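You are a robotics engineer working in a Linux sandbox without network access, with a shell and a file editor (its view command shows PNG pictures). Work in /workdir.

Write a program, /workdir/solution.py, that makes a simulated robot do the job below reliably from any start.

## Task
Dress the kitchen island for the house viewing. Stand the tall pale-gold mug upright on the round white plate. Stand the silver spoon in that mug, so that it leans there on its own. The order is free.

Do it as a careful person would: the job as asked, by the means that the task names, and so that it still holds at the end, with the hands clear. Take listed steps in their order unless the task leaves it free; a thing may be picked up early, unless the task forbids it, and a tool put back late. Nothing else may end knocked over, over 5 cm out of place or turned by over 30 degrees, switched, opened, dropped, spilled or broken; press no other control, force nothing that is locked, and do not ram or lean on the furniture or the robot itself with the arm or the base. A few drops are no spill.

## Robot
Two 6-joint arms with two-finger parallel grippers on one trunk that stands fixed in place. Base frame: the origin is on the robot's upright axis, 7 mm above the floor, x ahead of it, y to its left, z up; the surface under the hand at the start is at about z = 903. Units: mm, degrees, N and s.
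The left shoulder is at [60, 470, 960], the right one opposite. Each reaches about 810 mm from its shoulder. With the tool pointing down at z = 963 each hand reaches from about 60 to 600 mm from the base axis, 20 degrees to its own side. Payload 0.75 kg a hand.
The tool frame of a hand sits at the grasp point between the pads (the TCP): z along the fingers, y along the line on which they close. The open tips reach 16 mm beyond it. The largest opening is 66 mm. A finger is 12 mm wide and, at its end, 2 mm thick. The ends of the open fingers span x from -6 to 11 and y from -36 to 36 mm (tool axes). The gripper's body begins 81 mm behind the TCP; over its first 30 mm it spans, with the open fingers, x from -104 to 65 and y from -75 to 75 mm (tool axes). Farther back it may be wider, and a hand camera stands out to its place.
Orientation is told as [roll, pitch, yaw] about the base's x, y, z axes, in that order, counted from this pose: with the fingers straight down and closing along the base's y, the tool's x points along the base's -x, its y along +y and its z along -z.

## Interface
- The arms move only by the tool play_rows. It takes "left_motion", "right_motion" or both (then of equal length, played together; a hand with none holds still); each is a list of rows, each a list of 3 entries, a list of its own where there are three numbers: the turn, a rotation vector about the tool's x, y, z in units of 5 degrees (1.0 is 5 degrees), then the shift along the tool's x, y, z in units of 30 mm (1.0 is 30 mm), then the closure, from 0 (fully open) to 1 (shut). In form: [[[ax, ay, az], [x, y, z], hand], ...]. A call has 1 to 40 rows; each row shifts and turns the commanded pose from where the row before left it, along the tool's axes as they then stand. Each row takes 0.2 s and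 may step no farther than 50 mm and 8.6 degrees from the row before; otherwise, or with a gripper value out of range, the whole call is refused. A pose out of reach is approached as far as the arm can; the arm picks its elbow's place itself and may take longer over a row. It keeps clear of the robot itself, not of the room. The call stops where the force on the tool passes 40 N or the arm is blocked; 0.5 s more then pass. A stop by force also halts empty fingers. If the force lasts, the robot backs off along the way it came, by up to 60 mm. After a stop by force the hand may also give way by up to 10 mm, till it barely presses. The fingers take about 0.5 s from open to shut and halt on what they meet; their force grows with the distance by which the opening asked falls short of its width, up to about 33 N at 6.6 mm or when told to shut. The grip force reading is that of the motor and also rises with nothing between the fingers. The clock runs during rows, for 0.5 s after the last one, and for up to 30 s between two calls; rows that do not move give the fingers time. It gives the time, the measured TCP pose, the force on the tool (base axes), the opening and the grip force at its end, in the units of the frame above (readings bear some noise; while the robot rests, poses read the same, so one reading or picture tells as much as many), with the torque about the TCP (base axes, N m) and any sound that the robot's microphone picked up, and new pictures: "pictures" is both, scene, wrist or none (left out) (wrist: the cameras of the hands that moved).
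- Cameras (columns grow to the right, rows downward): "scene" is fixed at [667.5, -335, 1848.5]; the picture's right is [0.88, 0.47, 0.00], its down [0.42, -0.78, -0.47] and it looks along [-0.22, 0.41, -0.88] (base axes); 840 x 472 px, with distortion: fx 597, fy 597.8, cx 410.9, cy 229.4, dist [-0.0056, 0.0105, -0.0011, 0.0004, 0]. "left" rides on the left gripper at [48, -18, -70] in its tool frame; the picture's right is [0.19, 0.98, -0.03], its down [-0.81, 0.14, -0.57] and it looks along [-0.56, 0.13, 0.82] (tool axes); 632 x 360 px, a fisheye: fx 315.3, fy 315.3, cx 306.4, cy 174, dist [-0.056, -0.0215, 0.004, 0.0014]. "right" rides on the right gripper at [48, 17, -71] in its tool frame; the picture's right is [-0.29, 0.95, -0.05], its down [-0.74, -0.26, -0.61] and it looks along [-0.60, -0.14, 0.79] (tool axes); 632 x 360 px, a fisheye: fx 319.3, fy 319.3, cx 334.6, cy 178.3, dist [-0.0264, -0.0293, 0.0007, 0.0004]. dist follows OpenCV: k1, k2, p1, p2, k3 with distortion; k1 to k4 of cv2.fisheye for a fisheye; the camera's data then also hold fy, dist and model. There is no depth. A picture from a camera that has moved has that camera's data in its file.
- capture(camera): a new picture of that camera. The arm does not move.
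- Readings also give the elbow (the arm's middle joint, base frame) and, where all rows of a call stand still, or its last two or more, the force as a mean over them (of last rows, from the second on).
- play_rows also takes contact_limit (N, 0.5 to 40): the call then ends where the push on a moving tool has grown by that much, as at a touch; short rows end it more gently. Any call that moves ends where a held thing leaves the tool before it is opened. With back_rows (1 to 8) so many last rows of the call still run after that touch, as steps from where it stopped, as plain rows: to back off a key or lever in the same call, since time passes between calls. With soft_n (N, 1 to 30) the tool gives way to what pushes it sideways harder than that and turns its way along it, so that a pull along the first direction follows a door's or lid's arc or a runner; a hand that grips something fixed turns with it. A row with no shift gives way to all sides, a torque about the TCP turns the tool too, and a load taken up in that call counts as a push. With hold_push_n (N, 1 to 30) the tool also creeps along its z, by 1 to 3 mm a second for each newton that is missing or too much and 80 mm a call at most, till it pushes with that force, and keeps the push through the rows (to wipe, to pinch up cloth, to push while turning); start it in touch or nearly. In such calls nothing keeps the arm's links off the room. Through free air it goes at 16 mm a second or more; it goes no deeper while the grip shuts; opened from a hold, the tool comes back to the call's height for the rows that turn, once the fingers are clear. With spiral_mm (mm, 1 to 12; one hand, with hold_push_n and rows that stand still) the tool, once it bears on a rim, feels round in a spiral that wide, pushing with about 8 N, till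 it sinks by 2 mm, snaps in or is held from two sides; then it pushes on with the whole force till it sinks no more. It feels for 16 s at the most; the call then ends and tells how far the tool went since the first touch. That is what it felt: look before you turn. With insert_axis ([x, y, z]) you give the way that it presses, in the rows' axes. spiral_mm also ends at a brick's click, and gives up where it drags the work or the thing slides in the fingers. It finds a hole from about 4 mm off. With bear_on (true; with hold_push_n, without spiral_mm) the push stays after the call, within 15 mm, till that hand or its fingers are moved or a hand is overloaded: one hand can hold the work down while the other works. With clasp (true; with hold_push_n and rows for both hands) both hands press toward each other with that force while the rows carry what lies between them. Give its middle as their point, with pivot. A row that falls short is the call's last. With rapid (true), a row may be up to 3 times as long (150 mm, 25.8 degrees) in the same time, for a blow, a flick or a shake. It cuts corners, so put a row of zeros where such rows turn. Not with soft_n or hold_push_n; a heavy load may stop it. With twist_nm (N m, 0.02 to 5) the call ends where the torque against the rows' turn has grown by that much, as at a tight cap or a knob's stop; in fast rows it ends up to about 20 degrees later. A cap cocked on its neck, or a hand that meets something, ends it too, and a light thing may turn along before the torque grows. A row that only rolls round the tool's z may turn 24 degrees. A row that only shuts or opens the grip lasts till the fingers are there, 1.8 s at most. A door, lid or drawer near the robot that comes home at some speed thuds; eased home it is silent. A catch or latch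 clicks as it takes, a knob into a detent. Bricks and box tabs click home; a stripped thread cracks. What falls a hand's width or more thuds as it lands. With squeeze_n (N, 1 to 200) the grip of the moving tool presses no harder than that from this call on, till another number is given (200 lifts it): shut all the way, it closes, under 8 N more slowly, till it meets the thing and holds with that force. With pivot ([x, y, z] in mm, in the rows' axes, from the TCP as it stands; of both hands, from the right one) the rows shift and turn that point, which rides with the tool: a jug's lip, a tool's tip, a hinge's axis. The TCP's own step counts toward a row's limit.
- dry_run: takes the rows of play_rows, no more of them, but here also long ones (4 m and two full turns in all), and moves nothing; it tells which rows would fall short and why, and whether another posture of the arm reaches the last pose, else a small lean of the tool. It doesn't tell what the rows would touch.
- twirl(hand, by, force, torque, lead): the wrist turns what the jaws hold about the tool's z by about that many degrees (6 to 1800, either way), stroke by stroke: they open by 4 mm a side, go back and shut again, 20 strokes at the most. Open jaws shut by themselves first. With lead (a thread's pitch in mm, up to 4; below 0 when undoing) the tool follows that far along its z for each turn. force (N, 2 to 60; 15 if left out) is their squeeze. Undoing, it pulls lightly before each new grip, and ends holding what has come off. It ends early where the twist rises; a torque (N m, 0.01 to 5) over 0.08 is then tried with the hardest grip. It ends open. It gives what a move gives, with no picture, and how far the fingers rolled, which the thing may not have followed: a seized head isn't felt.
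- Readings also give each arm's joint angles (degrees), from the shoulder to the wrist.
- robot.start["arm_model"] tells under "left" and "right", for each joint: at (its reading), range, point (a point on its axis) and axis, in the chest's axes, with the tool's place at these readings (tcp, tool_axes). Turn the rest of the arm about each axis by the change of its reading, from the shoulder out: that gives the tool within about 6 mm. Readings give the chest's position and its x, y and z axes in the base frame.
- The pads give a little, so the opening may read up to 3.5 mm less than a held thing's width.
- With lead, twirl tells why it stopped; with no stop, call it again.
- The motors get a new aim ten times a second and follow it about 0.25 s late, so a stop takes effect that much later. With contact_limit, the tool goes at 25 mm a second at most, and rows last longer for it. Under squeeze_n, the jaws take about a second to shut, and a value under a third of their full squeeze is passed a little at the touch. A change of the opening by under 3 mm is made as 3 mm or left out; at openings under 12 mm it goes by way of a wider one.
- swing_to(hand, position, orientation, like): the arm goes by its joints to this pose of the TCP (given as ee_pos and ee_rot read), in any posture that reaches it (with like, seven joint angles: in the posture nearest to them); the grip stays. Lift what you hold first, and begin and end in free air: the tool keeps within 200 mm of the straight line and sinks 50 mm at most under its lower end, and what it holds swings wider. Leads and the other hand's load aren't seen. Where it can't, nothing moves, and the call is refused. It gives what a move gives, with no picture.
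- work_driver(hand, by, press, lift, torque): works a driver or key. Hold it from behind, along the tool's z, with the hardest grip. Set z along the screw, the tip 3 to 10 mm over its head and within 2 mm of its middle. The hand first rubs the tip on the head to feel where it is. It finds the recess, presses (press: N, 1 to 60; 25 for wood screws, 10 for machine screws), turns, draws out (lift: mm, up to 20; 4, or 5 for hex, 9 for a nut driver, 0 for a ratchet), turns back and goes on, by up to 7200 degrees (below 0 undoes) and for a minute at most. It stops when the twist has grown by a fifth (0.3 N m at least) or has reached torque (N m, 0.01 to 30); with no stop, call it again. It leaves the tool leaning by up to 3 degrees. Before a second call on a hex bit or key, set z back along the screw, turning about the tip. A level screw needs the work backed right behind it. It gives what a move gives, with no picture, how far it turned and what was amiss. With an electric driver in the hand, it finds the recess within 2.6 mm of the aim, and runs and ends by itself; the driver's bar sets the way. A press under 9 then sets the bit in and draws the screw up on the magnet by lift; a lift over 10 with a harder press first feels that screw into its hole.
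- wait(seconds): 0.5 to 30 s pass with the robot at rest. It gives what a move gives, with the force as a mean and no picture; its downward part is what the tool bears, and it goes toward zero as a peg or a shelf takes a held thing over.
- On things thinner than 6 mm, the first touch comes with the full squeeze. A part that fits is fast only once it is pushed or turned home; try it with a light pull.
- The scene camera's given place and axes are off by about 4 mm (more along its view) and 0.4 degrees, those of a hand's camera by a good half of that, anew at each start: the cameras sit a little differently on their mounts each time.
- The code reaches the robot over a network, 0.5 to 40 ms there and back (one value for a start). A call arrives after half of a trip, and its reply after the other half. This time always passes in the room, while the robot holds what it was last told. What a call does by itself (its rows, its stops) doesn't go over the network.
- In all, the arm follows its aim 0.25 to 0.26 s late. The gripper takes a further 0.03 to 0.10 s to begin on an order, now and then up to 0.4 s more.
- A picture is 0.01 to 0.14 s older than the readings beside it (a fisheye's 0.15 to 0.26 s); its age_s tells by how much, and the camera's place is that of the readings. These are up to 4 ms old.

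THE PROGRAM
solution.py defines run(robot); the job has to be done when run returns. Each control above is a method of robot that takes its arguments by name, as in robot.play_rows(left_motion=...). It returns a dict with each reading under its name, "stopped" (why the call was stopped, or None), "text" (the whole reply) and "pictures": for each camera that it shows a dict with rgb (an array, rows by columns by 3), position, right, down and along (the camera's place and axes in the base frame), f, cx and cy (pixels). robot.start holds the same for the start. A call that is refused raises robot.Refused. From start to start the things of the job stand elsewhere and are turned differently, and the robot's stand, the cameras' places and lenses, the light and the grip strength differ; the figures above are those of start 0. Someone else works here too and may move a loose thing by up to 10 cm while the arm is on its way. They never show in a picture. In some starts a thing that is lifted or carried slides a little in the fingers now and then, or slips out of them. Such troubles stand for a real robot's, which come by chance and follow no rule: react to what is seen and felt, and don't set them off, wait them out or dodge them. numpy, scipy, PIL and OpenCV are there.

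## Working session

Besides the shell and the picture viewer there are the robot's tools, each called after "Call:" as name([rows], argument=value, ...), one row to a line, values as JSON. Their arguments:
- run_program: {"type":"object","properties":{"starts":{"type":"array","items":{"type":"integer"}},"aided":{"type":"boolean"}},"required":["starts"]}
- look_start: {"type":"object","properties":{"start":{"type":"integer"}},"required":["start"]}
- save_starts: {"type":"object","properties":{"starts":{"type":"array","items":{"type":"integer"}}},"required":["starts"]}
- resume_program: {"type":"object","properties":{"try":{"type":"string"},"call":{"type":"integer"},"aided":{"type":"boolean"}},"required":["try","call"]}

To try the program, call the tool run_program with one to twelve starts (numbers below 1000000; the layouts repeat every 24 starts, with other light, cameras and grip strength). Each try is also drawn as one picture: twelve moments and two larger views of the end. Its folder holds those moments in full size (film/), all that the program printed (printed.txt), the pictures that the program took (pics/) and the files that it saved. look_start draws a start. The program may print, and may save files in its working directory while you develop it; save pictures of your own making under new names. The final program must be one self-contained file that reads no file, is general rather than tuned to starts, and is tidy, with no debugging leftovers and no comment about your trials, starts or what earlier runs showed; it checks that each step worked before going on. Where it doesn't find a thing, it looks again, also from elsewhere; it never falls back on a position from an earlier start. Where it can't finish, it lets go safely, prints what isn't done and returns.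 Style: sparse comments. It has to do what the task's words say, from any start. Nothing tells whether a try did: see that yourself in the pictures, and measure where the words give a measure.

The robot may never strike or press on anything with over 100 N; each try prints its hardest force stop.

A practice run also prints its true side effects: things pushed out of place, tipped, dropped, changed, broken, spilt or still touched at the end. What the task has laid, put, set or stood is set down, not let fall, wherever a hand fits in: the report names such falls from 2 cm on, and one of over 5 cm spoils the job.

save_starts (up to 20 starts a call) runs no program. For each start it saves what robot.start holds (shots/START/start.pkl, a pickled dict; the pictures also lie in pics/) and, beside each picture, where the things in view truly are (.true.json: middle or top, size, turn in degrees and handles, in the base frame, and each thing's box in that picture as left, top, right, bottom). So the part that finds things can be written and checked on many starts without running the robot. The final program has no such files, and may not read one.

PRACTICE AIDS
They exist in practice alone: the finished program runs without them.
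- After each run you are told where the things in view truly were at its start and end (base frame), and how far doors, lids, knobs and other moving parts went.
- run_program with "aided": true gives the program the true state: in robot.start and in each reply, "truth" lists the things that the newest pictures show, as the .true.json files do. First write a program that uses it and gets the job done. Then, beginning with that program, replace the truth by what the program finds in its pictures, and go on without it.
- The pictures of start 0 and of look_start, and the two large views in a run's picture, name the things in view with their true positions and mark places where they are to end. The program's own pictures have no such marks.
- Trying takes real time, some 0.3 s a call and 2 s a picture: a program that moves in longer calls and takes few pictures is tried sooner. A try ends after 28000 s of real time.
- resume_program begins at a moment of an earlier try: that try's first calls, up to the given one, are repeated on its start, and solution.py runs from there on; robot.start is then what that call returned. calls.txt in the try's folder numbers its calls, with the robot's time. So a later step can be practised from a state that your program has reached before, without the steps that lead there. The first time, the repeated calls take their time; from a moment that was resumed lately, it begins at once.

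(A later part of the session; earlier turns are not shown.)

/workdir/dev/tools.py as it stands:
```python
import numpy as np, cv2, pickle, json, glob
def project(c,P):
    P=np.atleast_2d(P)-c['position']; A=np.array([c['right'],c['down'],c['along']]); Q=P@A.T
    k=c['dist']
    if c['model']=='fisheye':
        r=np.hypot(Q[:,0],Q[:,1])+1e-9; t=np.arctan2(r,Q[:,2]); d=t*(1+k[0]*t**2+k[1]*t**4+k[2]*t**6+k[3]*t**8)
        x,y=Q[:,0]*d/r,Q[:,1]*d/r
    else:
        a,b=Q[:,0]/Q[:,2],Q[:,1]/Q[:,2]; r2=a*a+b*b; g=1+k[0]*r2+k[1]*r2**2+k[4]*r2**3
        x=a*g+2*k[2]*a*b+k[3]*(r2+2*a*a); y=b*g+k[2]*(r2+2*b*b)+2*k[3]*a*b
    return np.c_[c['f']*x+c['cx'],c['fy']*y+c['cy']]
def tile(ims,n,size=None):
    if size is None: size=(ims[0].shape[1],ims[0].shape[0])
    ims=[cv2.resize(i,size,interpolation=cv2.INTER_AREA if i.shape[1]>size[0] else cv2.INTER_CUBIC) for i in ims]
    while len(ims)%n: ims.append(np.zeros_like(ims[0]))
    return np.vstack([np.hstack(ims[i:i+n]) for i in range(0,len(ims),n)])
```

```bash
cd /workdir && cat dev/z_debug.py dev/helpers.py dev/lg.sh dev/sheet.py dev/t5.py dev/t1.py dev/t8.py; ls runs; ls runs/022*
```

```text
import pickle, time, traceback
LOG=[]; VIEWS=[]; S={'truth':{}, 'job':None}
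def note(*a):
    LOG.append(f"[{S['job'].reply['time_s'] if S['job'] else 0:6.1f} #{S.get('n',0)}] "+' '.join(str(b) for b in a))
class Spy:
    def __init__(s,r): s.r=r; s.start=r.start; s.Refused=r.Refused
    def __getattr__(s,k):
        def f(**kw):
            rep=getattr(s.r,k)(**kw); S['n']=S.get('n',0)+1
            if rep.get('truth') is not None: S['truth']=rep['truth']
            if rep.get('stopped'): note('STOPPED',rep['stopped'])
            for l in rep.get('text','').split('\n'):
                if any(w in l for w in ('sound','thud','heard','reach','clear')): note('TEXT',l[:200])
            return rep
        return f
def tr(th):
    T=S['truth']; T=T['things'] if isinstance(T,dict) and T else T
    c=[t for t in T if t['name']=={MUG:'latte mug',PLATE:'side plate',SPOON:'spoon'}[th] and 'centre' in t]
    return f"{NAMES[th]}{np.int_(c[0]['centre'])} y{c[0]['yaw']:.0f} t{c[0]['tilt']} z{c[0]['foot_top_z'][0]:.0f}" if c else ''
def hook(cls,name,before=None,after=None):
    if not hasattr(cls,name): return
    f=getattr(cls,name)
    def g(self,*a,**k):
        if before: before(self,*a,**k)
        r=f(self,*a,**k)
        if after: after(self,r,*a,**k)
        return r
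    setattr(cls,name,g)
def a_view(j,v,cam):
    S['job']=j
    VIEWS.append(dict(v=v,name=cam,pic=v.lens,arms={h:(*a.reading,a.width) for h,a in j.arms.items()},x=j.x.copy(),cov=j.belief.cov.copy(),truth=S['truth'],fits=[],by=traceback.extract_stack()[-3].name,im=draw(v,j.x,())))
    v.k=len(VIEWS)-1; S['v']=v; note('view',v.k,cam,VIEWS[-1]['by'],tr(MUG),tr(SPOON),tr(PLATE))
hook(Belief,'refined',after=lambda b,r,v,*a,**k: setattr(r,'v',v))
hook(Belief,'with_handle',after=lambda b,r,v,*a,**k: setattr(r,'v',v))
def a_accept(j,ok,b,th,*a,**k):
    v=getattr(b,'v',S['v']); t=true_thing(S['truth'],th) if len(S['truth']) else None
    VIEWS[v.k]['fits'].append((th,b.x.copy(),b.score,ok)); draw(v,b.x,(th,),im=VIEWS[v.k]['im'],col=(0,200,0) if ok else (0,0,255))
    if b.x[th]>-1000: note('   fit',NAMES[th],round(b.score,2),'OK' if ok else 'NO',b.x[th:th+7],'tab',round(b.x[0],1),'err',None if t is None else (b.x[th:th+4]-t[:4]),'hand',b.x[ERROR[v.name]] if v.name in ERROR else '')
def a_follow(arm,r,poses,*a,**k):
    note('follow',arm.hand,len(poses),poses[-1][0],'miss',arm.pose[0]-poses[-1][0],rotvec(arm.pose[1]@poses[-1][1].T),'F',np.array(arm.job.reply[arm.hand+'_wrist_force']),'w',arm.width,'q',np.int_(inverse(arm.hand,*arm.reading)),*((tr(MUG),tr(SPOON)) if arm.opening<45 else ()))
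hook(Job,'run',before=lambda j: S.update(job=j)); hook(Job,'view',after=a_view); hook(Job,'accept',after=a_accept); hook(Arm,'follow',after=a_follow)
hook(Arm,'grip',after=lambda arm,r,o,*a,**k: note('grip',arm.hand,o,arm.width,arm.job.reply[arm.hand+'_finger_force'],tr(MUG),tr(SPOON)))
hook(Arm,'touch_down',after=lambda arm,r,g,*a,**k: note('touch',r,round(arm.pose[0][2]-g[0][2],1)))
for n in ('survey','move_mug','stand_spoon','draw_spoon','recover'):
    hook(Job,n,before=lambda j,*a,n=n,**k: note('==',n,*[getattr(b,'hand',b[MUG:MUG+5] if isinstance(b,np.ndarray) else b) for b in a]))
def a_sight(j,hold,arm,th,holds,target):
    t=true_thing(S['truth'],th) if len(S['truth']) else None
    for w in VIEWS[-2:]:
        if w['by'] in('sight','<listcomp>'):
            v=w['v']; draw(v,j.x,(th,),im=w['im'],col=(255,0,255)); sc=j.belief.copy().loosen(th,[1,1]).refined(v,th,j.x).score; w['fits'].append((th,j.x.copy(),sc,True)); note('   sight',v.name,round(sc,2))
    note('   held',NAMES[th],j.x[th:th+7],'true',t,'hold',hold[0],rotvec(hold[1]@holds[0][1].T),'point',to_world(j.x,th,SPOON_POINT if th==SPOON else [0,0,0]),'centre',to_world(j.x,th,[-65,0,10] if th==SPOON else [19,0,77]),'target',j.x[target:target+2],'tab',round(j.x[0],1))
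hook(Job,'sight',after=a_sight)
hook(Job,'look_into_mug',after=lambda j,b,h: (note('   leaning',round(b.score,2)),b.score>.2 and draw(S['v'],b.x,(SPOON,),im=VIEWS[-1]['im'],col=(255,0,255))))
hook(Job,'survey',after=lambda j,r: note('   state lies',j.spoon_lies,'in',j.spoon_in,'off',round(off_plate(j.x,j.x[1:3]),1)))
_print=print
def print(*a): note('PRINT',*a); _print(f"{S['job'].reply['time_s']:.0f}",' '.join(str(b) for b in a).split('; the commanded')[0])
_run=run
def run(robot):
    try: _run(Spy(robot))
    except Exception as e: _print("CRASH",repr(e),[(f.name,f.line[:70]) for f in traceback.extract_tb(e.__traceback__) if f.name!="g"][-3:])
    _print('t',S['job'].reply['time_s'],'calls',S['n'],'views',len(VIEWS))
    open('log.txt','w').write('\n'.join(LOG)+'\n')
    for i,v in enumerate(VIEWS):
        im=v.pop('im'); v.pop('v'); cv2.putText(im,f"{i} {v['name']} {v['by']} "+' '.join(f'{f[2]:.2f}' for f in v['fits']),(5,im.shape[0]-8),0,.7,(0,255,255),2); cv2.imwrite(f'o{i:02d}.jpg',im)
    pickle.dump(VIEWS,open('views.pkl','wb'))
np.set_printoptions(precision=1,suppress=True,linewidth=200)
def arms_of(r): return {h:(np.array(r[h+'_ee_pos']),Rotation.from_euler('xyz',r[h+'_ee_rot'],degrees=True).as_matrix()@TOOL_DOWN,r[h+'_width']) for h in HANDS}
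def draw(v,x,things,S=1,im=None,col=(0,0,255)):
    if im is None:
        im=v.lens['rgb'][:,:,::-1].copy()
        e=cv2.morphologyEx(v.free,cv2.MORPH_GRADIENT,np.ones((2,2)))>0; im[e]=(255,120,0)
        im=cv2.resize(im,None,fx=S,fy=S,interpolation=cv2.INTER_CUBIC)
    for t in things:
        for u in v.trace(x,t)[1]: cv2.circle(im,tuple(int(a) for a in np.clip((u+.5)*S,-9999,9999)),1,col,-1)
    return im
def true_thing(T,th):
    if isinstance(T,dict): T=T['things']
    c=[t for t in T if t['name']=={MUG:'latte mug',PLATE:'side plate',SPOON:'spoon'}[th]]
    if not c: return None
    m=c[0]
    if th==MUG: return np.r_[(np.array(m['centre'])-heading(m['yaw'])*(m['size'][0]-m['size'][1])/2)[:2],m['yaw'],m['size'][2]/1.54,m['foot_top_z'][0],m['tilt'],0]
    if th==PLATE: return np.r_[m.get('top',m.get('centre'))[:2],0,m['size'][0]*(100.3/118 if 'top' in m else .496),0,0,0]
    return np.r_[(np.array(m['centre'])+heading(m['yaw'])*m['size'][0]*65/200)[:2],m['yaw'],m['size'][0]/2,m['foot_top_z'][0],m['tilt'],0]
def truth(T):
    a=[true_thing(T,t) for t in (MUG,PLATE,SPOON)]; z=a[0][4]
    for t in a: t[4:]=0
    return np.r_[z,np.concatenate(a)]
#!/bin/bash
# run pattern before after
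grep -E -B${3:-6} -A${4:-2} -m${5:-1} "$2" /workdir/runs/$1/log.txt | sed 's/  */ /g; s/\[ /[/g; s/\. / /g; s/ plate\[.*//' | cut -c1-${W:-190}
import sys,glob,cv2
from tools import tile
fs=sorted(glob.glob(f'/workdir/runs/{sys.argv[1]}/**/o[0-9]*.jpg',recursive=True))
if len(sys.argv)>2: fs=[fs[i] for i in eval(sys.argv[2]) if i<len(fs)]
n=2 if len(fs)<=4 else 3 if len(fs)<=12 else 4
w={2:760,3:560,4:440}[n]
cv2.imwrite('/tmp/o.png',tile([cv2.imread(f) for f in fs],n,(w,w*9//16)))
from vt import *
class Fake(Job):
    def __init__(s,t):
        s.belief=Belief(); s.belief.x[:22]=t; s.spoon_in=False; s.spoon_lies=True; s.out=[]
        places=np.array([place_of(s.x,th) for th in (MUG,PLATE,SPOON)]); s.ground=places.min(0)-[70,80],places.max(0)+[0,80]
    def take_arm(s,h): return h
    def move_mug(s,h,goal):
        m,hold=mug_grasp(h,s.x)
        s.out.append(f'{h[0]}:mug{np.int_(goal[1:4])}({m:.0f},{carry_leeway(h,s.x,goal,hold):.0f})'); s.belief.x=goal
    def stand_spoon(s,h):
        m,skew,pitch=spoon_grasp(h,s.x); r=first_ample(erecting_routes(h,s.x,compose(spoon_frame(s.x),pinch_pose(0,180+skew,pitch)),pitch))
        s.out.append(f'{h[0]}:spoon{np.int_((m,skew,pitch))}{np.int_([r[0],r[2]-outward(h,s.x[1:3]),r[3]])}'); s.spoon_in=True; s.spoon_lies=False; s.low=r[0]
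def go(n,seed=None):
    j=Fake(truth(json.load(open(f'shots/{n}/pics/000_scene.true.json'))['things'])); t0=time.time(); j.low=9; ok=False
    if seed is not None:
        g=np.random.default_rng(seed); th=(MUG,SPOON,PLATE)[seed%3]; x0=j.x.copy()
        while 1:
            x=x0.copy(); x[th:th+2]+=g.uniform(70,100)*heading(g.uniform(0,360))[:2]; x[th+2]+=g.uniform(-1,1)*(180 if th==SPOON else 20)
            if off_plate(x,x[1:3])>140 and off_spoon(x,x[1:3])>60 and off_spoon(x,x[8:10])>100: break
        j.belief.x=x; j.out.append(f'{NAMES[th]}{np.int_(x[th:th+3])}')
    try:
        for i in range(6):
            if j.spoon_in and on_plate(j.x): ok=True; break
            j.next_step()
    except Setback as e: j.out.append(str(e))
    if seed is None or not ok or j.low<0 or time.time()-t0>15: print(n,*j.out,round(time.time()-t0,1),flush=True)
    return ok
if __name__=='__main__':
  if len(sys.argv)>1:
    from multiprocessing import Pool
    print(np.mean(Pool(2).starmap(go,[(i//3%24,i) for i in range(int(sys.argv[1]))])))
  else:
    for n in range(24): go(n)
from vt import *
cv2.setNumThreads(1)
def one(s):
    st=pickle.load(open(f'shots/{s}/start.pkl','rb')); t=truth(json.load(open(f'shots/{s}/pics/000_scene.true.json'))['things'])
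    t0=time.time(); b=Belief(); b.reset(0,[t[0]],[1]); v=View('scene',st['pictures']['scene'],arms_of(st),b.x); sc=[]
    for th in (PLATE,MUG,SPOON):
        b=b.discovered(v,th); sc.append(b.score)
    g=b.copy(); v2=View('scene',st['pictures']['scene'],arms_of(st),b.x); v2.cover(v2.free,b.x,to_world(t,SPOON,box((-190,60),(-45,45),(0,20)))); v2.field*=v2.free[...,None]; fp=b.discovered(v2,SPOON).score
    v2=View('scene',st['pictures']['scene'],arms_of(st),b.x); v2.cover(v2.free,b.x,to_world(t,MUG,box((-50,90),(-50,50),(0,160)))); v2.field*=v2.free[...,None]; fm=b.discovered(v2,MUG).score
    e=b.x[:22]-t; e[[3,17]]=wrap(e[[3,17]])
    cv2.imwrite(f'/tmp/v{s}.png',draw(v,b.x,(MUG,PLATE,SPOON)))
    return np.r_[s,np.array(sc)*100,e[1:5],e[8:12],e[15:19],b.spread(3),fp*100,fm*100,time.time()-t0]
if __name__=='__main__':
    from multiprocessing import Pool
    R=np.array(Pool(2).map(one,range(int(sys.argv[1]),int(sys.argv[2]))))
    med=np.median(R,0); mad=1.48*np.median(abs(R-med),0)
    print('med',med);print('mad',mad);print('min',R.min(0));print('max',R.max(0))
    for r in R:
        if r[1:4].min()<55 or abs(r[[4,5,8,9,12,13]]).max()>22 or abs(r[6])>2.5*r[16]+3 or abs(r[[7,11,15]]).max()>4 or abs(r[14])>4: print(r)
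from vt import *
import glob
crops=[]; R={}
for f in sorted(glob.glob('runs/'+sys.argv[1]+'/views.pkl')):
    V=pickle.load(open(f,'rb'))
    for i,w in enumerate(V):
        if len(w['x'])!=34: continue
        sp=true_thing(w['truth'],SPOON); m=true_thing(w['truth'],MUG)
        if m is None: continue
        T=w['truth']['things'] if isinstance(w['truth'],dict) else w['truth']
        c=[t for t in T if t['name']=='spoon']
        inside=bool(c) and np.linalg.norm(np.array(c[0]['centre'][:2])-m[:2])<45 and c[0]['centre'][2]<m[4]+125
        held=min(a[2] for a in w['arms'].values())<20
        if held or not (w['by'] in('run','survey') or inside) or w['by'] in ('take_mug','move_mug'): continue
        v=View(w['name'],w['pic'],w['arms'],w['x']); b=Belief(w['x'],w['cov'])
        if b.x[MUG]<-1000: b=b.discovered(v,MUG)
        else: b=b.loosen(MUG,[3,3,3,1]).matched(v,MUG)
        t0=time.time(); r=b.with_spoon_in_mug(v)
        R.setdefault((w['name']=='scene',bool(inside)),[]).append(int(r.score*100)) #('/')[1],i,w['name'],w['by'],inside,round(b.score,2),round(r.score,2),r.x[17:22],round(time.time()-t0,1))
        if inside or r.score>.35:
            uv=v.project(r.x,to_world(r.x,MUG,[0,0,140])); S=3 if w['name']=='scene' else 1
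            im=cv2.getRectSubPix(draw(v,r.x,(SPOON,),S),(300,300),tuple(uv*S)); cv2.putText(im,f'{inside} {r.score:.2f}',(5,20),0,.6,(0,255,255),2); crops.append(im)
cv2.imwrite('/tmp/o.png',tile(crops[:24],6,(260,260)))

for k in R: print(k,sorted(R[k]))
003_start3
004_start19
005_start19
006_start19
007_start0
007_start18
008_start19
008_start7
008_start9
009_start0
009_start19
010_start19
010_start2
010_start8
010_start9
011_start18
011_start2
011_start21
014_start0
014_start19
014_start3
015_start0
015_start12
015_start13
015_start2
015_start21
015_start3
015_start8
015_start9
016_start17
016_start18
016_start2
016_start21
016_start8
017_start20
017_start26
017_start32
017_start41
017_start42
017_start45
018_start26
018_start42
018_start8
019_start0
020_start0
020_start13
020_start3
020_start8
021_start3
022_start0
022_start13
022_start3
022_start8
runs/022_start0:
calls.txt
film
film.png
log.txt
o00.jpg
o01.jpg
o02.jpg
o03.jpg
o04.jpg
o05.jpg
o06.jpg
o07.jpg
o08.jpg
o09.jpg
o10.jpg
o11.jpg
o12.jpg
o13.jpg
o14.jpg
o15.jpg
o16.jpg
o17.jpg
o18.jpg
o19.jpg
o20.jpg
o21.jpg
o22.jpg
o23.jpg
o24.jpg
o25.jpg
o26.jpg
o27.jpg
o28.jpg
o29.jpg
o30.jpg
o31.jpg
o32.jpg
o33.jpg
o34.jpg
o35.jpg
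o36.jpg
o37.jpg
o38.jpg
o39.jpg
o40.jpg
o41.jpg
o42.jpg
o43.jpg
o44.jpg
o45.jpg
o46.jpg
o47.jpg
o48.jpg
o49.jpg
pics
printed.txt
solution.py
views.pkl

runs/022_start13:
calls.txt
film
film.png
log.txt
o00.jpg
o01.jpg
o02.jpg
o03.jpg
o04.jpg
o05.jpg
o06.jpg
o07.jpg
o08.jpg
o09.jpg
o10.jpg
o11.jpg
o12.jpg
o13.jpg
o14.jpg
o15.jpg
o16.jpg
o17.jpg
o18.jpg
o19.jpg
o20.jpg
o21.jpg
o22.jpg
o23.jpg
o24.jpg
o25.jpg
o26.jpg
o27.jpg
o28.jpg
o29.jpg
pics
printed.txt
solution.py
views.pkl

runs/022_start3:
calls.txt
film
film.png
log.txt
o00.jpg
o01.jpg
o02.jpg
o03.jpg
o04.jpg
o05.jpg
o06.jpg
o07.jpg
o08.jpg
o09.jpg
o10.jpg
o11.jpg
o12.jpg
o13.jpg
o14.jpg
o15.jpg
o16.jpg
o17.jpg
o18.jpg
o19.jpg
o20.jpg
o21.jpg
o22.jpg
o23.jpg
o24.jpg
o25.jpg
o26.jpg
o27.jpg
o28.jpg
o29.jpg
pics
printed.txt
solution.py
views.pkl

runs/022_start8:
calls.txt
film
film.png
log.txt
o00.jpg
o01.jpg
o02.jpg
o03.jpg
o04.jpg
o05.jpg
o06.jpg
o07.jpg
o08.jpg
o09.jpg
o10.jpg
o11.jpg
o12.jpg
o13.jpg
o14.jpg
o15.jpg
o16.jpg
o17.jpg
o18.jpg
o19.jpg
o20.jpg
o21.jpg
o22.jpg
o23.jpg
o24.jpg
o25.jpg
o26.jpg
o27.jpg
o28.jpg
o29.jpg
o30.jpg
o31.jpg
o32.jpg
o33.jpg
o34.jpg
o35.jpg
o36.jpg
o37.jpg
o38.jpg
o39.jpg
o40.jpg
o41.jpg
o42.jpg
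o43.jpg
o44.jpg
o45.jpg
o46.jpg
o47.jpg
o48.jpg
o49.jpg
o50.jpg
o51.jpg
o52.jpg
o53.jpg
o54.jpg
o55.jpg
o56.jpg
o57.jpg
o58.jpg
pics
printed.txt
solution.py
views.pkl
```

```bash
cd /workdir && grep -E "==|state|leaning|PRINT|fit spoon" runs/022_start0/log.txt | sed 's/  */ /g' | cut -c1-170; echo; W=200 dev/lg.sh 022_start3 "PRINT" 10 8 1
```

```text
[ 0.0 #2] == survey
[ 17.2 #7] leaning 0.21
[ 17.2 #7] fit spoon 0.53 OK [515.5 -55.2 89.5 96.5 0. -0.1 -0.4] tab 905.7 err [ 9.6 -9.9 -1.5 -3. ] hand 
[ 17.2 #7] state lies True in False off 257.3
[ 17.2 #7] == move_mug left [437.4 179.8 87.4 99.8 0. ]
[ 74.0 #37] == survey
[ 98.4 #43] leaning 0.24
[ 98.4 #43] fit spoon 0.54 OK [515.2 -54.6 89.4 96.3 0. 0. -0.5] tab 903.7 err [ 9.4 -9.3 -1.6 -3.2] hand 
[ 98.4 #43] state lies True in False off 280.2
[ 107.0 #44] == stand_spoon right
[ 116.7 #47] fit spoon 0.76 OK [512.7 -54.9 89.8 96.6 0. 0.7 1.9] tab 904.0 err [ 6.9 -9.6 -1.2 -2.9] hand [ 6.3 0.9 -4.9 2.3 -1.2 -1.8]
[ 131.6 #50] fit spoon 0.79 OK [510.9 -55.4 90.2 96.2 -0. 0.5 1.4] tab 903.1 err [ 5. -10.1 -0.8 -3.3] hand [ 4.8 1.6 10.5 0.1 -0.6 -1.9]
[ 134.2 #52] fit spoon 0.68 OK [510.9 -54.9 90.3 96.2 -0. 0.5 1.1] tab 903.0 err [ 5. -9.6 -0.7 -3.3] hand [ 5. 0.9 11.4 0.4 -0.5 -2. ]
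[ 206.7 #87] == survey
[ 229.4 #93] leaning 0.45
[ 229.4 #93] fit spoon 0.45 OK [384.2 240.6 138. 95.8 150.3 76.1 0.6] tab 902.5 err [-74.9 -13.6 67. -3.7] hand [ 6.9 -3.8 -4.5 -0.4 2.6 1.2]
[ 229.4 #93] state lies False in True off 280.5
[ 229.4 #93] == move_mug left [705.6 90.6 85.6 101.1 6.5]
[ 290.1 #123] == survey
[ 310.5 #128] leaning 0.29
[ 325.1 #131] leaning 0.32
[ 325.1 #131] fit spoon 0.32 NO [727.6 179.1 72. 96.1 157.8 75. 0.5] tab 901.5 err [ 7.4 30.7 3. -3.4] hand [-1.1 -0. 3.2 2.5 -0.7 0.1]
[ 325.1 #131] fit spoon 0.21 NO [ 855.9 946.8 -170.8 95.9 -0.1 0.4 5.4] tab 901.2 err [ 135.7 798.4 -239.8 -3.6] hand 
[ 336.7 #134] fit spoon 0.41 NO [ 523.9 1003.2 -162.3 95.7 0. -0.6 16.4] tab 902.3 err [-196.3 854.8 -231.3 -3.8] hand [-3.1 -8.6 -4.4 6.4 -0.6 2.8]
[ 345.1 #136] fit spoon 0.4 NO [ 998. 467.7 -137.3 95.9 -0. 0.1 0.2] tab 901.9 err [ 277.8 319.3 -206.3 -3.6] hand [ 0. 0.6 0.9 0.5 -0.8 0.8]
[ 350.1 #138] fit spoon 0.19 NO [514.8 311. -98.9 95.9 0. -0.1 -0.3] tab 902.2 err [-205.3 162.6 -167.9 -3.6] hand [-8. 1.7 -5.7 0.8 3.4 -0.6]
[ 355.5 #140] fit spoon 0.45 NO [ 423.5 998.7 -161.5 95.8 -0. -0.2 2.7] tab 901.9 err [-296.7 850.3 -230.5 -3.7] hand [ 4.2 -1.2 0.3 2. -2.8 -3.6]
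[ 367.7 #143] fit spoon 0.31 NO [ 591.7 92.7 -111.8 95.9 5.5 0.7 -0.4] tab 901.7 err [-128.5 -55.6 -180.8 -3.6] hand [-2.8 5.4 5. 5.7 -1.8 4.2]
[ 372.7 #145] fit spoon 0.62 OK [ 713.1 -805.7 162.4 95.8 0. -0.4 -1.6] tab 902.0 err [ -7.1 -954.1 93.4 -3.7] hand [ 1.5 2.8 -0.9 -0.2 -3.8 2.9]
[ 372.7 #145] state lies True in False off 9.9
[ 372.7 #145] PRINT Setback: the things cannot be brought together
[ 372.7 #145] == survey
[ 390.9 #149] leaning 0.26
[ 390.9 #149] fit spoon 0.12 NO [ 856. 948.1 -171.7 95.8 -0. 0.3 5.1] tab 901.2 err [ 135.8 799.8 -240.7 -3.7] hand 
[ 399.4 #151] fit spoon 0.44 NO [ 529.4 1003. -162.7 95.6 0. -0.6 16.5] tab 902.3 err [-190.8 854.6 -231.7 -3.9] hand [-2.3 -8.3 -4.7 6.2 -0.7 2.4]
[ 408.0 #153] fit spoon 0.25 NO [ 646.5 -2.8 -110.6 95.9 5.8 0.9 -3. ] tab 901.7 err [ -73.7 -151.2 -179.6 -3.6] hand [-0.8 -5.3 3.4 -3.2 -2.8 -3.4]
[ 413.0 #155] fit spoon 0.2 NO [ 514.5 315.8 -100.2 95.7 0. -0.2 -0.4] tab 902.0 err [-205.7 167.4 -169.2 -3.8] hand [-10.7 -2.9 -0.7 0.3 3.9 -1.1]
[ 418.1 #157] fit spoon 0.42 NO [ 436.6 998.3 -165.6 95.8 0. -0. 3. ] tab 901.9 err [-283.5 849.9 -234.6 -3.7] hand [ 5.5 -0.4 -0.1 1.7 -1.9 -5. ]
[ 430.4 #160] fit spoon 0.29 NO [ 589.7 94.3 -110.9 95.9 5.5 0.8 1.8] tab 901.6 err [-130.5 -54.1 -179.9 -3.6] hand [-2.7 6.1 5.2 6.2 -1.2 4.5]
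[ 435.3 #162] fit spoon 0.56 OK [ 716.9 -805.7 163.2 95.8 0. -0.4 -1.6] tab 902.0 err [ -3.2 -954. 94.2 -3.7] hand [ 1.8 2.7 -0.6 -0.2 -3.7 3.1]
[ 435.3 #162] state lies True in False off 11.2
[ 435.3 #162] PRINT Setback: the things cannot be brought together
[ 435.3 #162] == survey
[ 453.8 #166] leaning 0.31
[ 453.8 #166] fit spoon 0.27 NO [ 218.9 -435.9 -90. 95.9 -0. 0.4 -0.8] tab 901.1 err [-501.3 -584.3 -159. -3.6] hand 
[ 467.8 #169] fit spoon 0.53 OK [ 898.8 -745. -114.2 95.7 0. -0.1 -3.6] tab 902.0 err [ 178.6 -893.4 -183.2 -3.8] hand [-1.4 -1.6 -1.4 -0.1 0.7 -3.6]
[ 467.8 #169] state lies True in False off 11.0
[ 467.8 #169] PRINT Setback: the things cannot be brought together
[ 479.3 #170] PRINT Not done: the spoon is not seen in the mug

[18.1 #7] == move_mug left [547.1 -62.6 87.9 99.5 6.5]
[25.7 #8] follow left 24 [328.6 154.5 1015.8] miss [3 6.6 -4.7] [1 0.9 1.4] F [-1.6 0.8 4 ] w 66.0 q [-74 2 121 78 64 -117]
[32.5 #9] follow right 30 [401.3 -184.6 1187.4] miss [-2.5 1.8 8.7] [0.6 -1.5 -0.3] F [-14.3 -13.1 -19.1] w 66.0 q [40 8 55 0 95 0]
[32.5 #10] view 2 left expect mug[469 123 987] y89 t0 z910 spoon[464 -265 919] y89 t0 z910
[32.5 #10] fit mug 0.82 OK [473.6 99.6 88.2 99.5 0 0 0 ] tab 915.9 err [4.9 -4.4 -0.8 -0.5] hand [8.4 12.9 -7.9 -0.9 3.8 4.1]
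[34.6 #11] follow left 6 [383.3 161.4 1016.1] miss [-0.1 -0.9 2 ] [-0.1 -0.3 0.1] F [-6.2 11 0.1] w 66.0 q [-67 3 120 89 57 -118]
[34.6 #12] view 3 left expect mug[408 69 988] y97 t1 z909 spoon[464 -265 919] y89 t0 z910
[34.6 #12] fit mug 0.12 NO [473.5 101.2 88.4 99.4 0 0 0 ] tab 916.8 err [63.1 51.1 -8.6 -0.6] hand [8.6 9.7 -11.4 -1.1 2.8 4.7]
[36.3 #13] grip left 66.0 66.0 0.1 mug[400 61 987] y98 t0 z910 spoon[464 -265 919] y89 t0 z910
[41.2 #14] follow left 21 [273.3 163.9 1018 ] miss [0.8 -0.9 -7.1] [0.7 0.4 -0.6] F [3.3 -11.2 -4.2] w 66.0 q [-86 0 126 79 72 -121]
[41.2 #14] PRINT Setback: the mug is not where it was
[41.2 #14] == survey
[51.9 #16] follow left 47 [270 690 1150.] miss [0.4 -2.3 10.5] [1.5 -2 -0.4] F [-4.2 -5.9 -8.2] w 66.0 q [49 -15 88 -4 96 23]
[58.4 #17] follow right 29 [270 -690 1150.] miss [-0.8 -0.2 -2.4] [0.8 -0.5 0.2] F [9.3 -8.3 9.1] w 66.0 q [-49 -14 89 5 96 -23]
[58.4 #18] view 4 scene survey mug[400 61 987] y98 t0 z910 spoon[464 -265 919] y89 t0 z910 
[58.4 #18] fit plate 0.98 OK [546.6 -60.9 0 91.5 0 0 0 ] tab 915.9 err [3.6 -2.9 0 -0.3] hand 
[58.4 #18] fit mug 0.09 NO [468.7 98.5 88.4 99.6 0 0 0 ] tab 916.4 err [66.1 56.3 -9.6 -0.4] hand 
[58.4 #18] fit mug 0.85 OK [408.4 39.2 97 99.6 0 0 0 ] tab 916.2 err [5.8 -2.9 -1 -0.4] hand 
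[67.0 #19] follow left 36 [305.8 172 1131.7] miss [-2.2 -2.6 -6.1] [1.6 -0.1 -0.1] F [-1.3 1.5 2.6] w 66.0 q [-51 -12 95 1 67 -1]
```

```bash
cd /workdir && grep -E " view " runs/022_start0/log.txt | awk '{print $1,$2,$3,$4,$5,$6,$7}' | sed -n 22,40p; cd dev; python3 sheet.py 022_start0 "[25,26,27,28,29,31,33,34,35]"
```

```text
[ 195.6 #84] view 21 right dip_spoon
[ 222.6 #91] view 22 scene survey
[ 229.4 #93] view 23 left look_into_mug
[ 245.7 #96] view 24 left expect
[ 247.8 #98] view 25 left expect
[ 249.9 #100] view 26 left expect
[ 253.9 #103] view 27 left take_mug
[ 271.8 #112] view 28 scene sight
[ 271.8 #113] view 29 right sight
[ 304.3 #126] view 30 scene survey
[ 310.5 #128] view 31 left look_into_mug
[ 325.1 #131] view 32 right look_into_mug
[ 336.7 #134] view 33 left search
[ 345.1 #136] view 34 left search
[ 350.1 #138] view 35 left search
[ 355.5 #140] view 36 left search
[ 367.7 #143] view 37 right search
[ 372.7 #145] view 38 right search
[ 384.7 #147] view 39 scene survey
```

View /tmp/o.png

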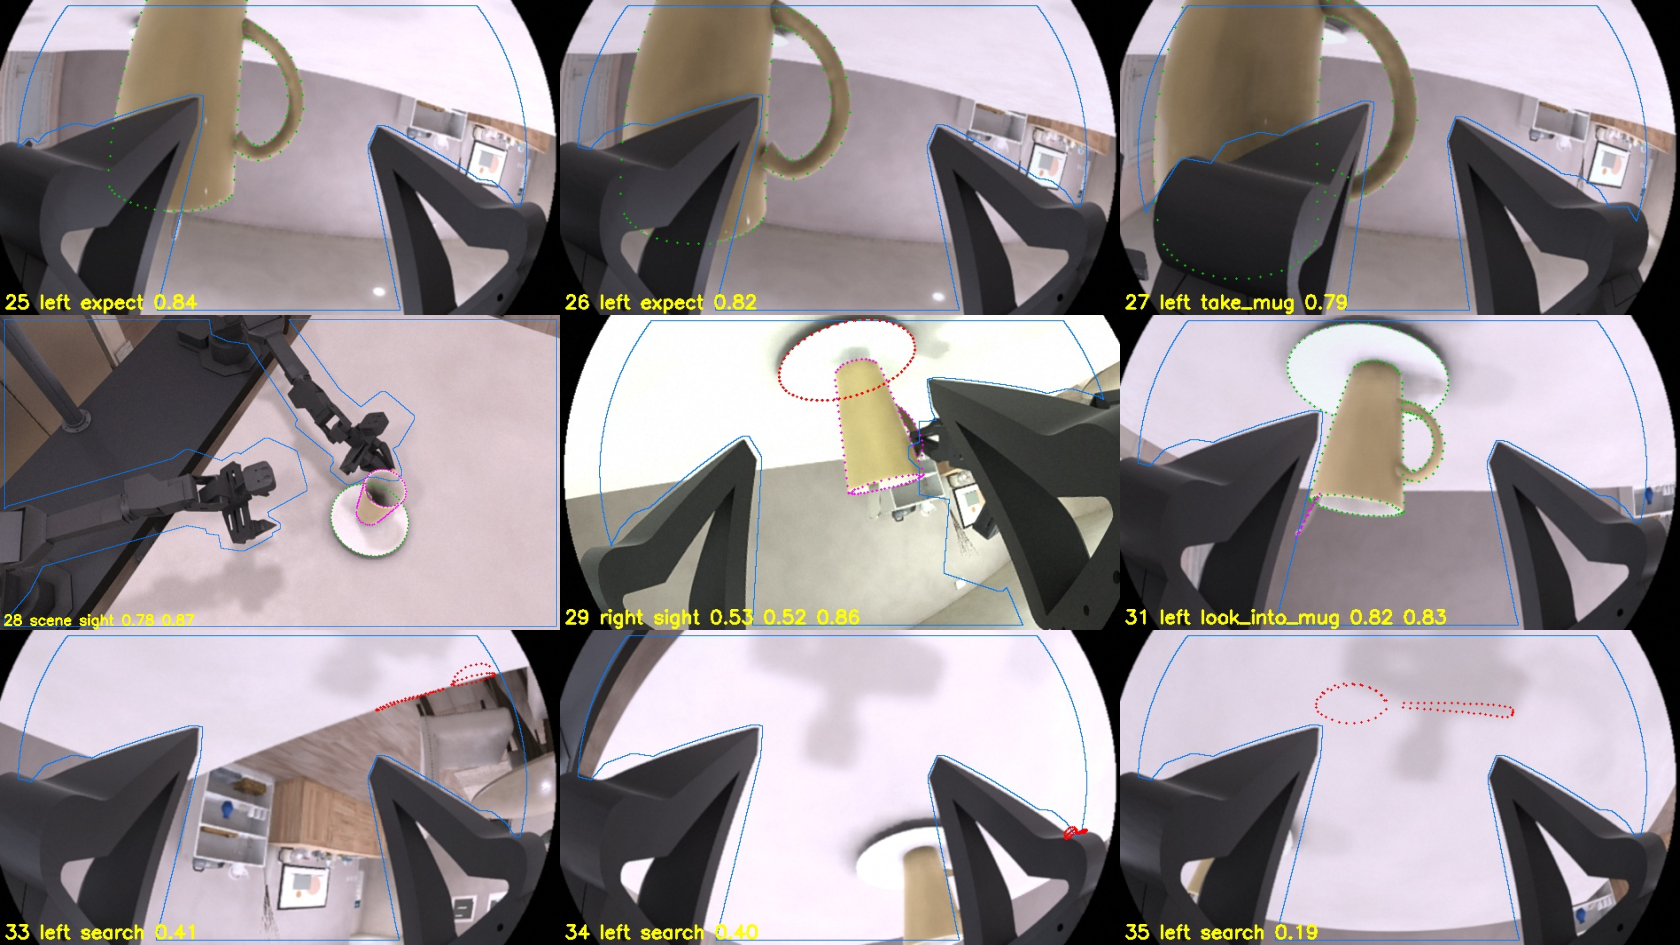

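```bash
cd /workdir && grep -E "==|state|leaning|PRINT|held|grip|STOP" runs/022_start8/log.txt | sed 's/  */ /g' | cut -c1-250
```

```text
[ 0.0 #2] == survey
[ 19.1 #7] leaning 0.16
[ 19.1 #7] state lies True in False off 245.4
[ 19.1 #7] == move_mug left [480.8 72.4 135.2 90.8 0. ]
[ 41.6 #15] grip left 66.0 65.9 0.1 mug[466 150 981] y89 t14 z896 spoon[ 495 -292 918] y91 t0 z910
[ 46.5 #16] PRINT Setback: the mug is not where it was
[ 46.5 #16] == survey
[ 72.3 #22] leaning 0.22
[ 72.3 #22] state lies True in False off 297.5
[ 72.3 #22] == move_mug left [445.8 107.4 129. 90.7 0. ]
[ 96.3 #30] grip left 31.0 31.0 0.2 mug[456 136 980] y85 t0 z910 spoon[ 495 -292 918] y91 t0 z910
[ 102.2 #34] grip left 0 9.4 20.7 mug[456 136 980] y85 t0 z910 spoon[ 495 -292 918] y91 t0 z910
[ 111.6 #40] held mug [454. 108.1 128.8 91.1 40.5 3.5 -2.8] true [460.9 109. 130. 91.6 946. 5. 0. ] hold [ 4.4 14. 4.2] [ 2.8 -3.5 0. ] point [460.3 106.6 950.3] centre [ 444.2 121.3 1019.2] target [675.4 -71.8] tab 905.4
[ 113.3 #43] held mug [446.6 108.1 129.3 91.3 37.4 0.5 -0.1] true [453.2 109.2 131. 91.6 946. 1. 0. ] hold [ 4. 14.7 4.2] [ 0.1 -0.3 -0.3] point [447.3 107.6 943.6] centre [ 435.7 121.5 1013.7] target [675.2 -72. ] tab 905.5
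[ 126.7 #52] grip left 31.0 31.4 0.0 mug[441 120 980] y130 t0 z910 spoon[ 495 -292 918] y91 t0 z910
[ 131.6 #53] == survey
[ 158.2 #59] leaning 0.27
[ 158.2 #59] state lies True in False off 292.1
[ 167.7 #60] == move_mug right [667.9 -76.4 113.1 91.2 6.5]
[ 191.3 #69] grip right 31.0 31.0 0.1 mug[441 120 980] y130 t0 z910 spoon[ 495 -292 918] y91 t0 z910
[ 197.3 #73] grip right 0 9.4 21.0 mug[440 121 980] y129 t0 z910 spoon[ 495 -292 918] y91 t0 z910
[ 212.5 #81] held mug [665.7 -77.6 114.4 91.2 38.9 -1.4 -0.2] true [671.6 -78.6 113. 91.6 946. 2. 0. ] hold [0.9 2.8 6.7] [ 0.1 1.6 -1.4] point [665.1 -75.6 942.3] centre [ 658.4 -61.4 1012.9] target [674.2 -71.8] tab 905.0
[ 225.4 #90] grip right 31.0 31.4 0.2 mug[669 -60 986] y111 t0 z916 spoon[ 495 -292 918] y91 t0 z910
[ 230.4 #91] == survey
[ 253.3 #97] leaning 0.14
[ 253.3 #97] state lies True in False off 7.6
[ 253.3 #97] == stand_spoon right
[ 291.6 #112] grip right 0 9.4 21.3 mug[669 -59 986] y111 t0 z916 spoon[ 495 -292 918] y92 t1 z909
[ 311.9 #118] held spoon [ 465.9 -217.2 -162.2 88.4 300.1 99.5 2.7] true [ 650.1 -157.7 25. 88.5 1073. 107. 0. ] hold [-9. -3.9 -3.9] [ 0.6 5.2 -2.8] point [ 584. -186.1 1070.5] centre [ 573.3 -185.3 1157.1] target [668.8 -73.8] tab 904.9
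[ 317.8 #121] held spoon [ 546.8 -116.6 -162.4 88.8 302. 116.2 1.5] true [ 726.8 -48.2 30. 88.5 1084. 113. 0. ] hold [-14.4 -6.3 -2. ] [ 0.6 -11.1 -1.5] point [ 702.1 -70.9 1081.3] centre [ 668.4 -79.4 1161.7] target [668.4 -74.2] tab 904.7
[ 322.7 #124] held spoon [ 553.9 -206. -132.2 89.1 289.8 127.3 6.5] true [ 666.8 -57.2 60. 88.5 1086. 121. 0. ] hold [-17.3 -10.4 -0.6] [ 3.7 -4.8 -5.3] point [ 688.8 -76.9 1082.1] centre [ 649.4 -108.2 1154. ] target [668.2 -74. ] tab 904.7
[ 325.2 #127] held spoon [ 550.5 -215.6 -131.9 89.1 283.9 132.2 7. ] true [ 642.9 -51.7 74. 88.5 1082. 117. 0. ] hold [-18.4 -14. -11.4] [ 4.5 -9.2 -5.9] point [ 691.3 -78.5 1082.8] centre [ 648. -114.4 1150.2] target [668.1 -73.9] tab 904.4
[ 351.9 #131] grip right 40 37.9 0.0 mug[669 -59 986] y111 t0 z916 spoon[ 498 -293 918] y92 t4 z909
[ 356.6 #132] PRINT Setback: the spoon cannot be brought over the mug
[ 356.6 #132] == survey
[ 375.6 #137] leaning 0.16
[ 375.6 #137] state lies True in False off 7.4
[ 375.6 #137] == stand_spoon right
[ 413.9 #152] grip right 0 9.6 21.0 mug[669 -59 986] y111 t0 z916 spoon[ 498 -293 918] y92 t2 z909
[ 434.2 #158] held spoon [ 479.9 -215. -162.2 88.5 302.4 104.5 4.1] true [ 651. -162.5 23. 88.5 1071. 106. 0. ] hold [-10.8 -4.3 8. ] [ 1.1 0.8 -4. ] point [ 610.6 -183.3 1073.8] centre [ 592. -182.8 1159.2] target [668.9 -73.5] tab 904.1
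[ 439.9 #161] held spoon [ 539.8 -119. -161.8 88.8 293.3 111.8 2.7] true [ 704.1 -46. 35. 88.5 1074. 107. 0. ] hold [-23.2 -8.3 1. ] [ 0.7 -6.8 -2.2] point [ 685.9 -77.5 1068. ] centre [ 657.8 -82.7 1150.8] target [668.6 -73.7] tab 903.7
[ 466.0 #166] grip right 40 39.7 0.1 mug[669 -59 986] y111 t0 z916 spoon[ 497 -290 918] y94 t4 z909
[ 470.8 #167] PRINT Setback: a pose is out of the right hand's reach
[ 470.8 #167] == survey
[ 489.0 #172] leaning 0.16
[ 489.0 #172] state lies True in False off 7.4
[ 489.0 #172] == stand_spoon right
[ 526.8 #187] grip right 0 9.6 20.7 mug[669 -59 986] y111 t0 z916 spoon[ 497 -290 918] y95 t1 z909
[ 547.3 #193] held spoon [ 481.5 -210.1 -162.1 88.9 295.9 103.6 3.9] true [ 651.1 -155.7 25. 88.5 1063. 106. 0. ] hold [-10.7 -3.9 9.3] [ 1. 0.6 -3.9] point [ 610.6 -178.3 1066. ] centre [ 593.3 -177.7 1151.9] target [669. -73.4] tab 903.7
[ 553.9 #197] held spoon [ 534.3 -117.4 -162.7 88.6 298.4 110.8 -0. ] true [ 703.1 -48. 35. 88.5 1074. 107. 0. ] hold [-17.1 -6.5 1.3] [-0.1 -5.8 0.2] point [ 676.7 -73. 1072.3] centre [ 651. -81. 1155.5] target [668.9 -73.3] tab 903.5
[ 559.1 #202] held spoon [ 498.4 -129. -162.3 88.5 290.8 123.9 1.5] true [ 681.3 -63.1 29. 88.5 1078. 120. 0. ] hold [-17.5 -6.9 -1.4] [ 1.1 -0.7 -1.6] point [ 669.1 -77.9 1077.5] centre [ 625.6 -89.7 1152.3] target [668.4 -73.4] tab 903.5
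[ 574.8 #209] grip right 40 39.7 0.0 mug[669 -59 986] y111 t0 z916 spoon[ 693 -71 1009] y156 t79 z918
[ 579.0 #210] == survey
[ 599.9 #215] leaning 0.54
[ 599.9 #215] state lies False in True off 7.5
[ 608.2 #216] PRINT Done.
```

```bash
cd /workdir && grep -E "==|state|leaning|PRINT|held|grip|STOP|touch|fit spoon" runs/022_start13/log.txt | sed 's/  */ /g' | cut -c1-220; W=230 dev/lg.sh 022_start13 STOPPED 6 2 2
```

```text
[ 0.0 #2] == survey
[ 11.8 #7] leaning 0.11
[ 11.8 #7] fit spoon 0.58 OK [504.5 337.9 94.9 95.5 -0. 0.2 -1.9] tab 905.7 err [-8. -2.2 -0.1 -2. ] hand 
[ 11.8 #7] state lies True in False off 284.5
[ 11.8 #7] == move_mug left [680.8 450. 78.4 99.6 6.5]
[ 27.8 #14] grip left 31.0 31.1 0.0 mug[482 663 990] y95 t0 z912 spoon[518 277 921] y95 t0 z912
[ 34.0 #18] grip left 0 10.3 20.1 mug[482 663 990] y95 t0 z912 spoon[518 277 921] y95 t0 z912
[ 48.9 #25] held mug [674.4 448.2 78.4 99.2 35.1 -5.3 2.5] true [679. 445.4 78. 100. 934. 5. 0. ] hold [4.4 2.7 7.1] [-2.2 5.2 -0.1] point [671.9 457.9 935.8] centre [ 677.6 468.6 1013.6] target [683.1 449.2] tab 907.1
[ 50.5 #27] held mug [683.4 446.7 78.6 99.1 36.9 -0.2 -0.3] true [689. 443.4 78. 100. 948. 1. 0. ] hold [6. 2.2 8.2] [0.2 0.3 0. ] point [683.9 446.9 943.9] centre [ 687.2 465.2 1020.3] target [683.2 449.1] tab 907.3
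[ 62.9 #36] touch None -3.3
[ 65.5 #37] grip left 31.0 31.3 0.1 mug[692 463 996] y77 t0 z919 spoon[518 277 921] y95 t0 z912
[ 70.4 #38] == survey
[ 82.2 #42] leaning 0.22
[ 82.2 #42] fit spoon 0.58 OK [504.8 338.6 94.7 95.2 -0. 0.3 -0.9] tab 906.7 err [-7.7 -1.5 -0.3 -2.3] hand 
[ 82.2 #42] state lies True in False off 2.5
[ 82.2 #42] == stand_spoon left
[ 88.2 #44] fit spoon 0.57 OK [505.8 337.5 96. 94.7 -0. 1.2 7.6] tab 906.8 err [-6.6 -2.6 1. -2.8] hand [-4.4 1.8 2.2 2.4 -0.1 -1.4]
[ 94.6 #46] fit spoon 0.68 OK [506.6 335.3 95.8 95. -0.1 1.1 9. ] tab 906.6 err [-4.8 -4.8 0.8 -2.5] hand [-3.5 6.2 -2.8 0.5 -0.6 1.2]
[ 100.9 #51] fit spoon 0.79 OK [507.2 334.9 96.3 95. -0.1 1.1 9.3] tab 906.5 err [-5.3 -5.2 1.3 -2.5] hand [-4.2 6.4 -1.6 0.9 0. 1.3]
[ 110.6 #58] touch None 4.0
[ 112.4 #59] grip left 0 11.1 20.1 mug[692 463 996] y77 t0 z919 spoon[520 277 922] y97 t2 z912
[ 119.0 #62] STOPPED stopped in row 18 (left hand): the held thing left the tool; the commanded pose is now the measured one
[ 125.4 #63] grip left 40 40.0 0.2 mug[692 463 996] y77 t0 z919 spoon[507 299 922] y109 t14 z907
[ 129.0 #64] PRINT Setback: stopped in row 18 (left hand): the held thing left the tool; the commanded pose is now the measured one
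[ 129.0 #64] == survey
[ 141.3 #68] leaning 0.21
[ 141.3 #68] fit spoon 0.47 NO [484.3 373.4 107.5 95.9 -0. 0.5 3. ] tab 906.0 err [-2.1 14.5 -1.5 -1.6] hand 
[ 147.9 #70] fit spoon 0.45 NO [490. 350. 114.2 95.4 0. -0. -3.4] tab 907.1 err [ 3.6 -8.9 5.2 -2.1] hand [ 6.6 0. -2.1 -0.1 0.1 0.7]
[ 152.9 #72] fit spoon 0.64 OK [481.4 339.2 109.3 94.9 0. 0.2 1.4] tab 907.4 err [ -5. -19.8 0.3 -2.6] hand [-2.3 -1.9 -3.2 0.5 1.6 0.5]
[ 152.9 #72] state lies True in False off 1.4
[ 152.9 #72] == stand_spoon left
[ 160.0 #74] fit spoon 0.71 OK [480.6 344.9 109. 95.5 0. 0.5 -2.7] tab 908.0 err [ -5.8 -14. -0. -2. ] hand [ 1.3 -6.4 -10.8 1.1 2.5 -0.5]
[ 165.4 #76] fit spoon 0.69 OK [482.8 345.6 109.3 95.5 0. 0.4 -2.4] tab 907.9 err [ -3.6 -13.3 0.3 -2. ] hand [-4.5 -1.3 1.3 -0.3 0.8 0.6]
[ 168.1 #78] fit spoon 0.69 OK [483.7 344.7 109.2 95.4 0. 0.4 -2.6] tab 907.7 err [ -2.7 -14.3 0.2 -2.1] hand [-5.8 0.1 4.5 -0.6 0.5 0.7]
[ 178.6 #85] touch None 7.8
[ 180.3 #86] grip left 0 11.6 20.2 mug[692 463 996] y77 t0 z919 spoon[507 298 922] y108 t11 z908
[ 187.0 #89] STOPPED stopped in row 20 (left hand): the held thing left the tool; the commanded pose is now the measured one
[ 193.7 #90] grip left 40 40.0 0.1 mug[692 463 996] y77 t0 z919 spoon[455 194 922] y94 t17 z906
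[ 198.3 #91] PRINT Setback: stopped in row 20 (left hand): the held thing left the tool; the commanded pose is now the measured one
[ 198.3 #91] == survey
[ 210.8 #95] leaning 0.23
[ 210.8 #95] fit spoon 0.58 OK [443. 257.1 93.8 95.9 -0. 0.3 -0.1] tab 907.8 err [-7.6 -0.1 -0.2 -1.6] hand 
[ 210.8 #95] state lies True in False off 1.9
[ 210.8 #95] == stand_spoon left
[ 218.1 #97] fit spoon 0.58 OK [445.1 256.3 94. 95.4 0. 0.6 11.3] tab 908.1 err [-5.5 -0.9 -0. -2.1] hand [-6.5 1.9 1.2 1.5 0.2 0.5]
[ 223.4 #99] fit spoon 0.77 OK [446.3 253.7 93.5 95.8 -0. 0.6 12. ] tab 907.9 err [-4.2 -3.5 -0.5 -1.7] hand [-3.9 7.2 -3. 1.4 0. 2. ]
[ 226.1 #102] fit spoon 0.66 OK [445.9 253.2 93.3 95.8 -0. 0.6 12.3] tab 907.7 err [-4.7 -4. -0.7 -1.7] hand [-3.9 8. -0.6 1.5 0.1 1.8]
[ 236.3 #109] touch None 4.9
[ 238.0 #110] grip left 0 1.6 20.2 mug[692 463 996] y77 t0 z919 spoon[467 193 927] y90 t98 z897
[ 261.5 #116] held spoon [ 535.2 273.9 -122.1 95.8 328.2 86.4 22.8] true [ 639.8 283. -62. 97.5 1084. 99. 0. ] hold [ -7.9 -17.3 0.9] [-0.2 3.4 -7.4] point [ 636. 326.1 1102.6] centre [ 610.9 354.5 1189.1] target [682.6 
[ 266.7 #118] held spoon [ 595.4 369.2 -122.9 96.1 327.5 94.1 10.2] true [ 699.6 392.3 -58. 97.5 1075. 94. 0. ] hold [ -8.6 -16.4 2.7] [-0.1 -0.3 1.3] point [ 682.2 454.1 1090.6] centre [ 667.1 461.5 1183.9] target [682.
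[ 283.7 #126] grip left 40 39.7 0.1 mug[692 463 996] y77 t0 z919 spoon[ 679 433 1023] y-121 t93 z926
[ 287.6 #127] == survey
[ 299.0 #131] leaning 0.53
[ 299.0 #131] fit spoon 0.53 OK [599.3 449.1 172. 95.6 153.4 76.1 -0.2] tab 908.7 err [-47.1 70.4 293. -1.9] hand [-2.5 3. -9.1 0.7 1.8 2.5]
[ 299.0 #131] state lies False in True off 2.0
[ 306.0 #132] PRINT Done.
[108.0 #56] follow left 3 [521.9 214.5 929.8] miss [0.1 0.9 -1.3] [0.2 0.2 0.1] F [27.9 -15 7.1] w 27.8 q [-29 47 40 1 99 55] mug[692 463 996] y77 t0 z919 spoon[518 277 921] y95 t0 z912
[109.3 #57] follow left 3 [521.9 214.5 925.8] miss [0.2 1 2.7] [0 -0.2 0.1] F [30.3 -16.4 4.3] w 27.8 q [-29 46 41 1 98 55] mug[692 463 996] y77 t0 z919 spoon[518 277 921] y95 t0 z912
[110.6 #58] follow left 3 [521.9 214.5 921.8] miss [1.3 1.1 6 ] [-0.1 -0.6 0 ] F [3.3 -1.2 15.7] w 26.5 q [-29 46 42 1 98 55] mug[692 463 996] y77 t0 z919 spoon[518 277 921] y95 t0 z912
[110.6 #58] touch None 4.0
[112.4 #59] grip left 0 11.1 20.1 mug[692 463 996] y77 t0 z919 spoon[520 277 922] y97 t2 z912
[114.5 #60] follow left 7 [524.8 215.9 943.1] miss [2.6 -1 -2.4] [-0.1 -0.5 0.4] F [-8.3 4.1 -1.6] w 10.8 q [-29 47 38 1 100 55] mug[692 463 996] y77 t0 z919 spoon[523 277 928] y97 t7 z908
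[119.0 #62] STOPPED stopped in row 18 (left hand): the held thing left the tool; the commanded pose is now the measured one
[125.4 #63] grip left 40 40.0 0.2 mug[692 463 996] y77 t0 z919 spoon[507 299 922] y109 t14 z907
[129.0 #64] follow left 14 [531.3 237.5 1033.1] miss [-32.5 20 -74.7] [9.2 17.1 0.6] F [-28.4 19.2 -7.4] w 40.0 q [-32 52 30 18 120 36] mug[692 463 996] y77 t0 z919 spoon[507 299 922] y109 t14 z907
--
[175.9 #83] follow left 3 [523.3 229.5 931.1] miss [1 -0.5 2 ] [-0.1 -0.3 0.1] F [11.8 -5.7 12.3] w 28.1 q [-29 40 54 5 88 41] mug[692 463 996] y77 t0 z919 spoon[507 299 922] y109 t14 z907
[177.3 #84] follow left 3 [523.3 229.5 927.1] miss [1.1 -0.4 5.8] [-0.1 -0.3 0 ] F [-15.5 8 6.6] w 28.4 q [-29 40 54 5 88 41] mug[692 463 996] y77 t0 z919 spoon[507 299 922] y109 t14 z907
[178.6 #85] follow left 3 [523.3 229.5 923.1] miss [1.3 -0.4 9.8] [-0.2 -0.4 0.1] F [7.4 -4.9 17 ] w 28.6 q [-29 40 54 5 88 41] mug[692 463 996] y77 t0 z919 spoon[507 299 922] y109 t14 z907
[178.6 #85] touch None 7.8
[180.3 #86] grip left 0 11.6 20.2 mug[692 463 996] y77 t0 z919 spoon[507 298 922] y108 t11 z908
[182.5 #87] follow left 7 [523.8 227 948.5] miss [0.4 0 -0.1] [0 -0.1 0.5] F [-2.3 1.8 -9.4] w 11.6 q [-29 39 51 5 90 41] mug[692 463 996] y77 t0 z919 spoon[508 298 929] y108 t14 z905
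[187.0 #89] STOPPED stopped in row 20 (left hand): the held thing left the tool; the commanded pose is now the measured one
[193.7 #90] grip left 40 40.0 0.1 mug[692 463 996] y77 t0 z919 spoon[455 194 922] y94 t17 z906
[198.3 #91] follow left 19 [477.8 203.7 1164.8] miss [2.7 -1.3 -5 ] [0.2 0.3 0 ] F [-27.9 7.3 -15.4] w 40.0 q [-17 31 33 -42 107 55] mug[692 463 996] y77 t0 z919 spoon[455 194 922] y94 t17 z906
```

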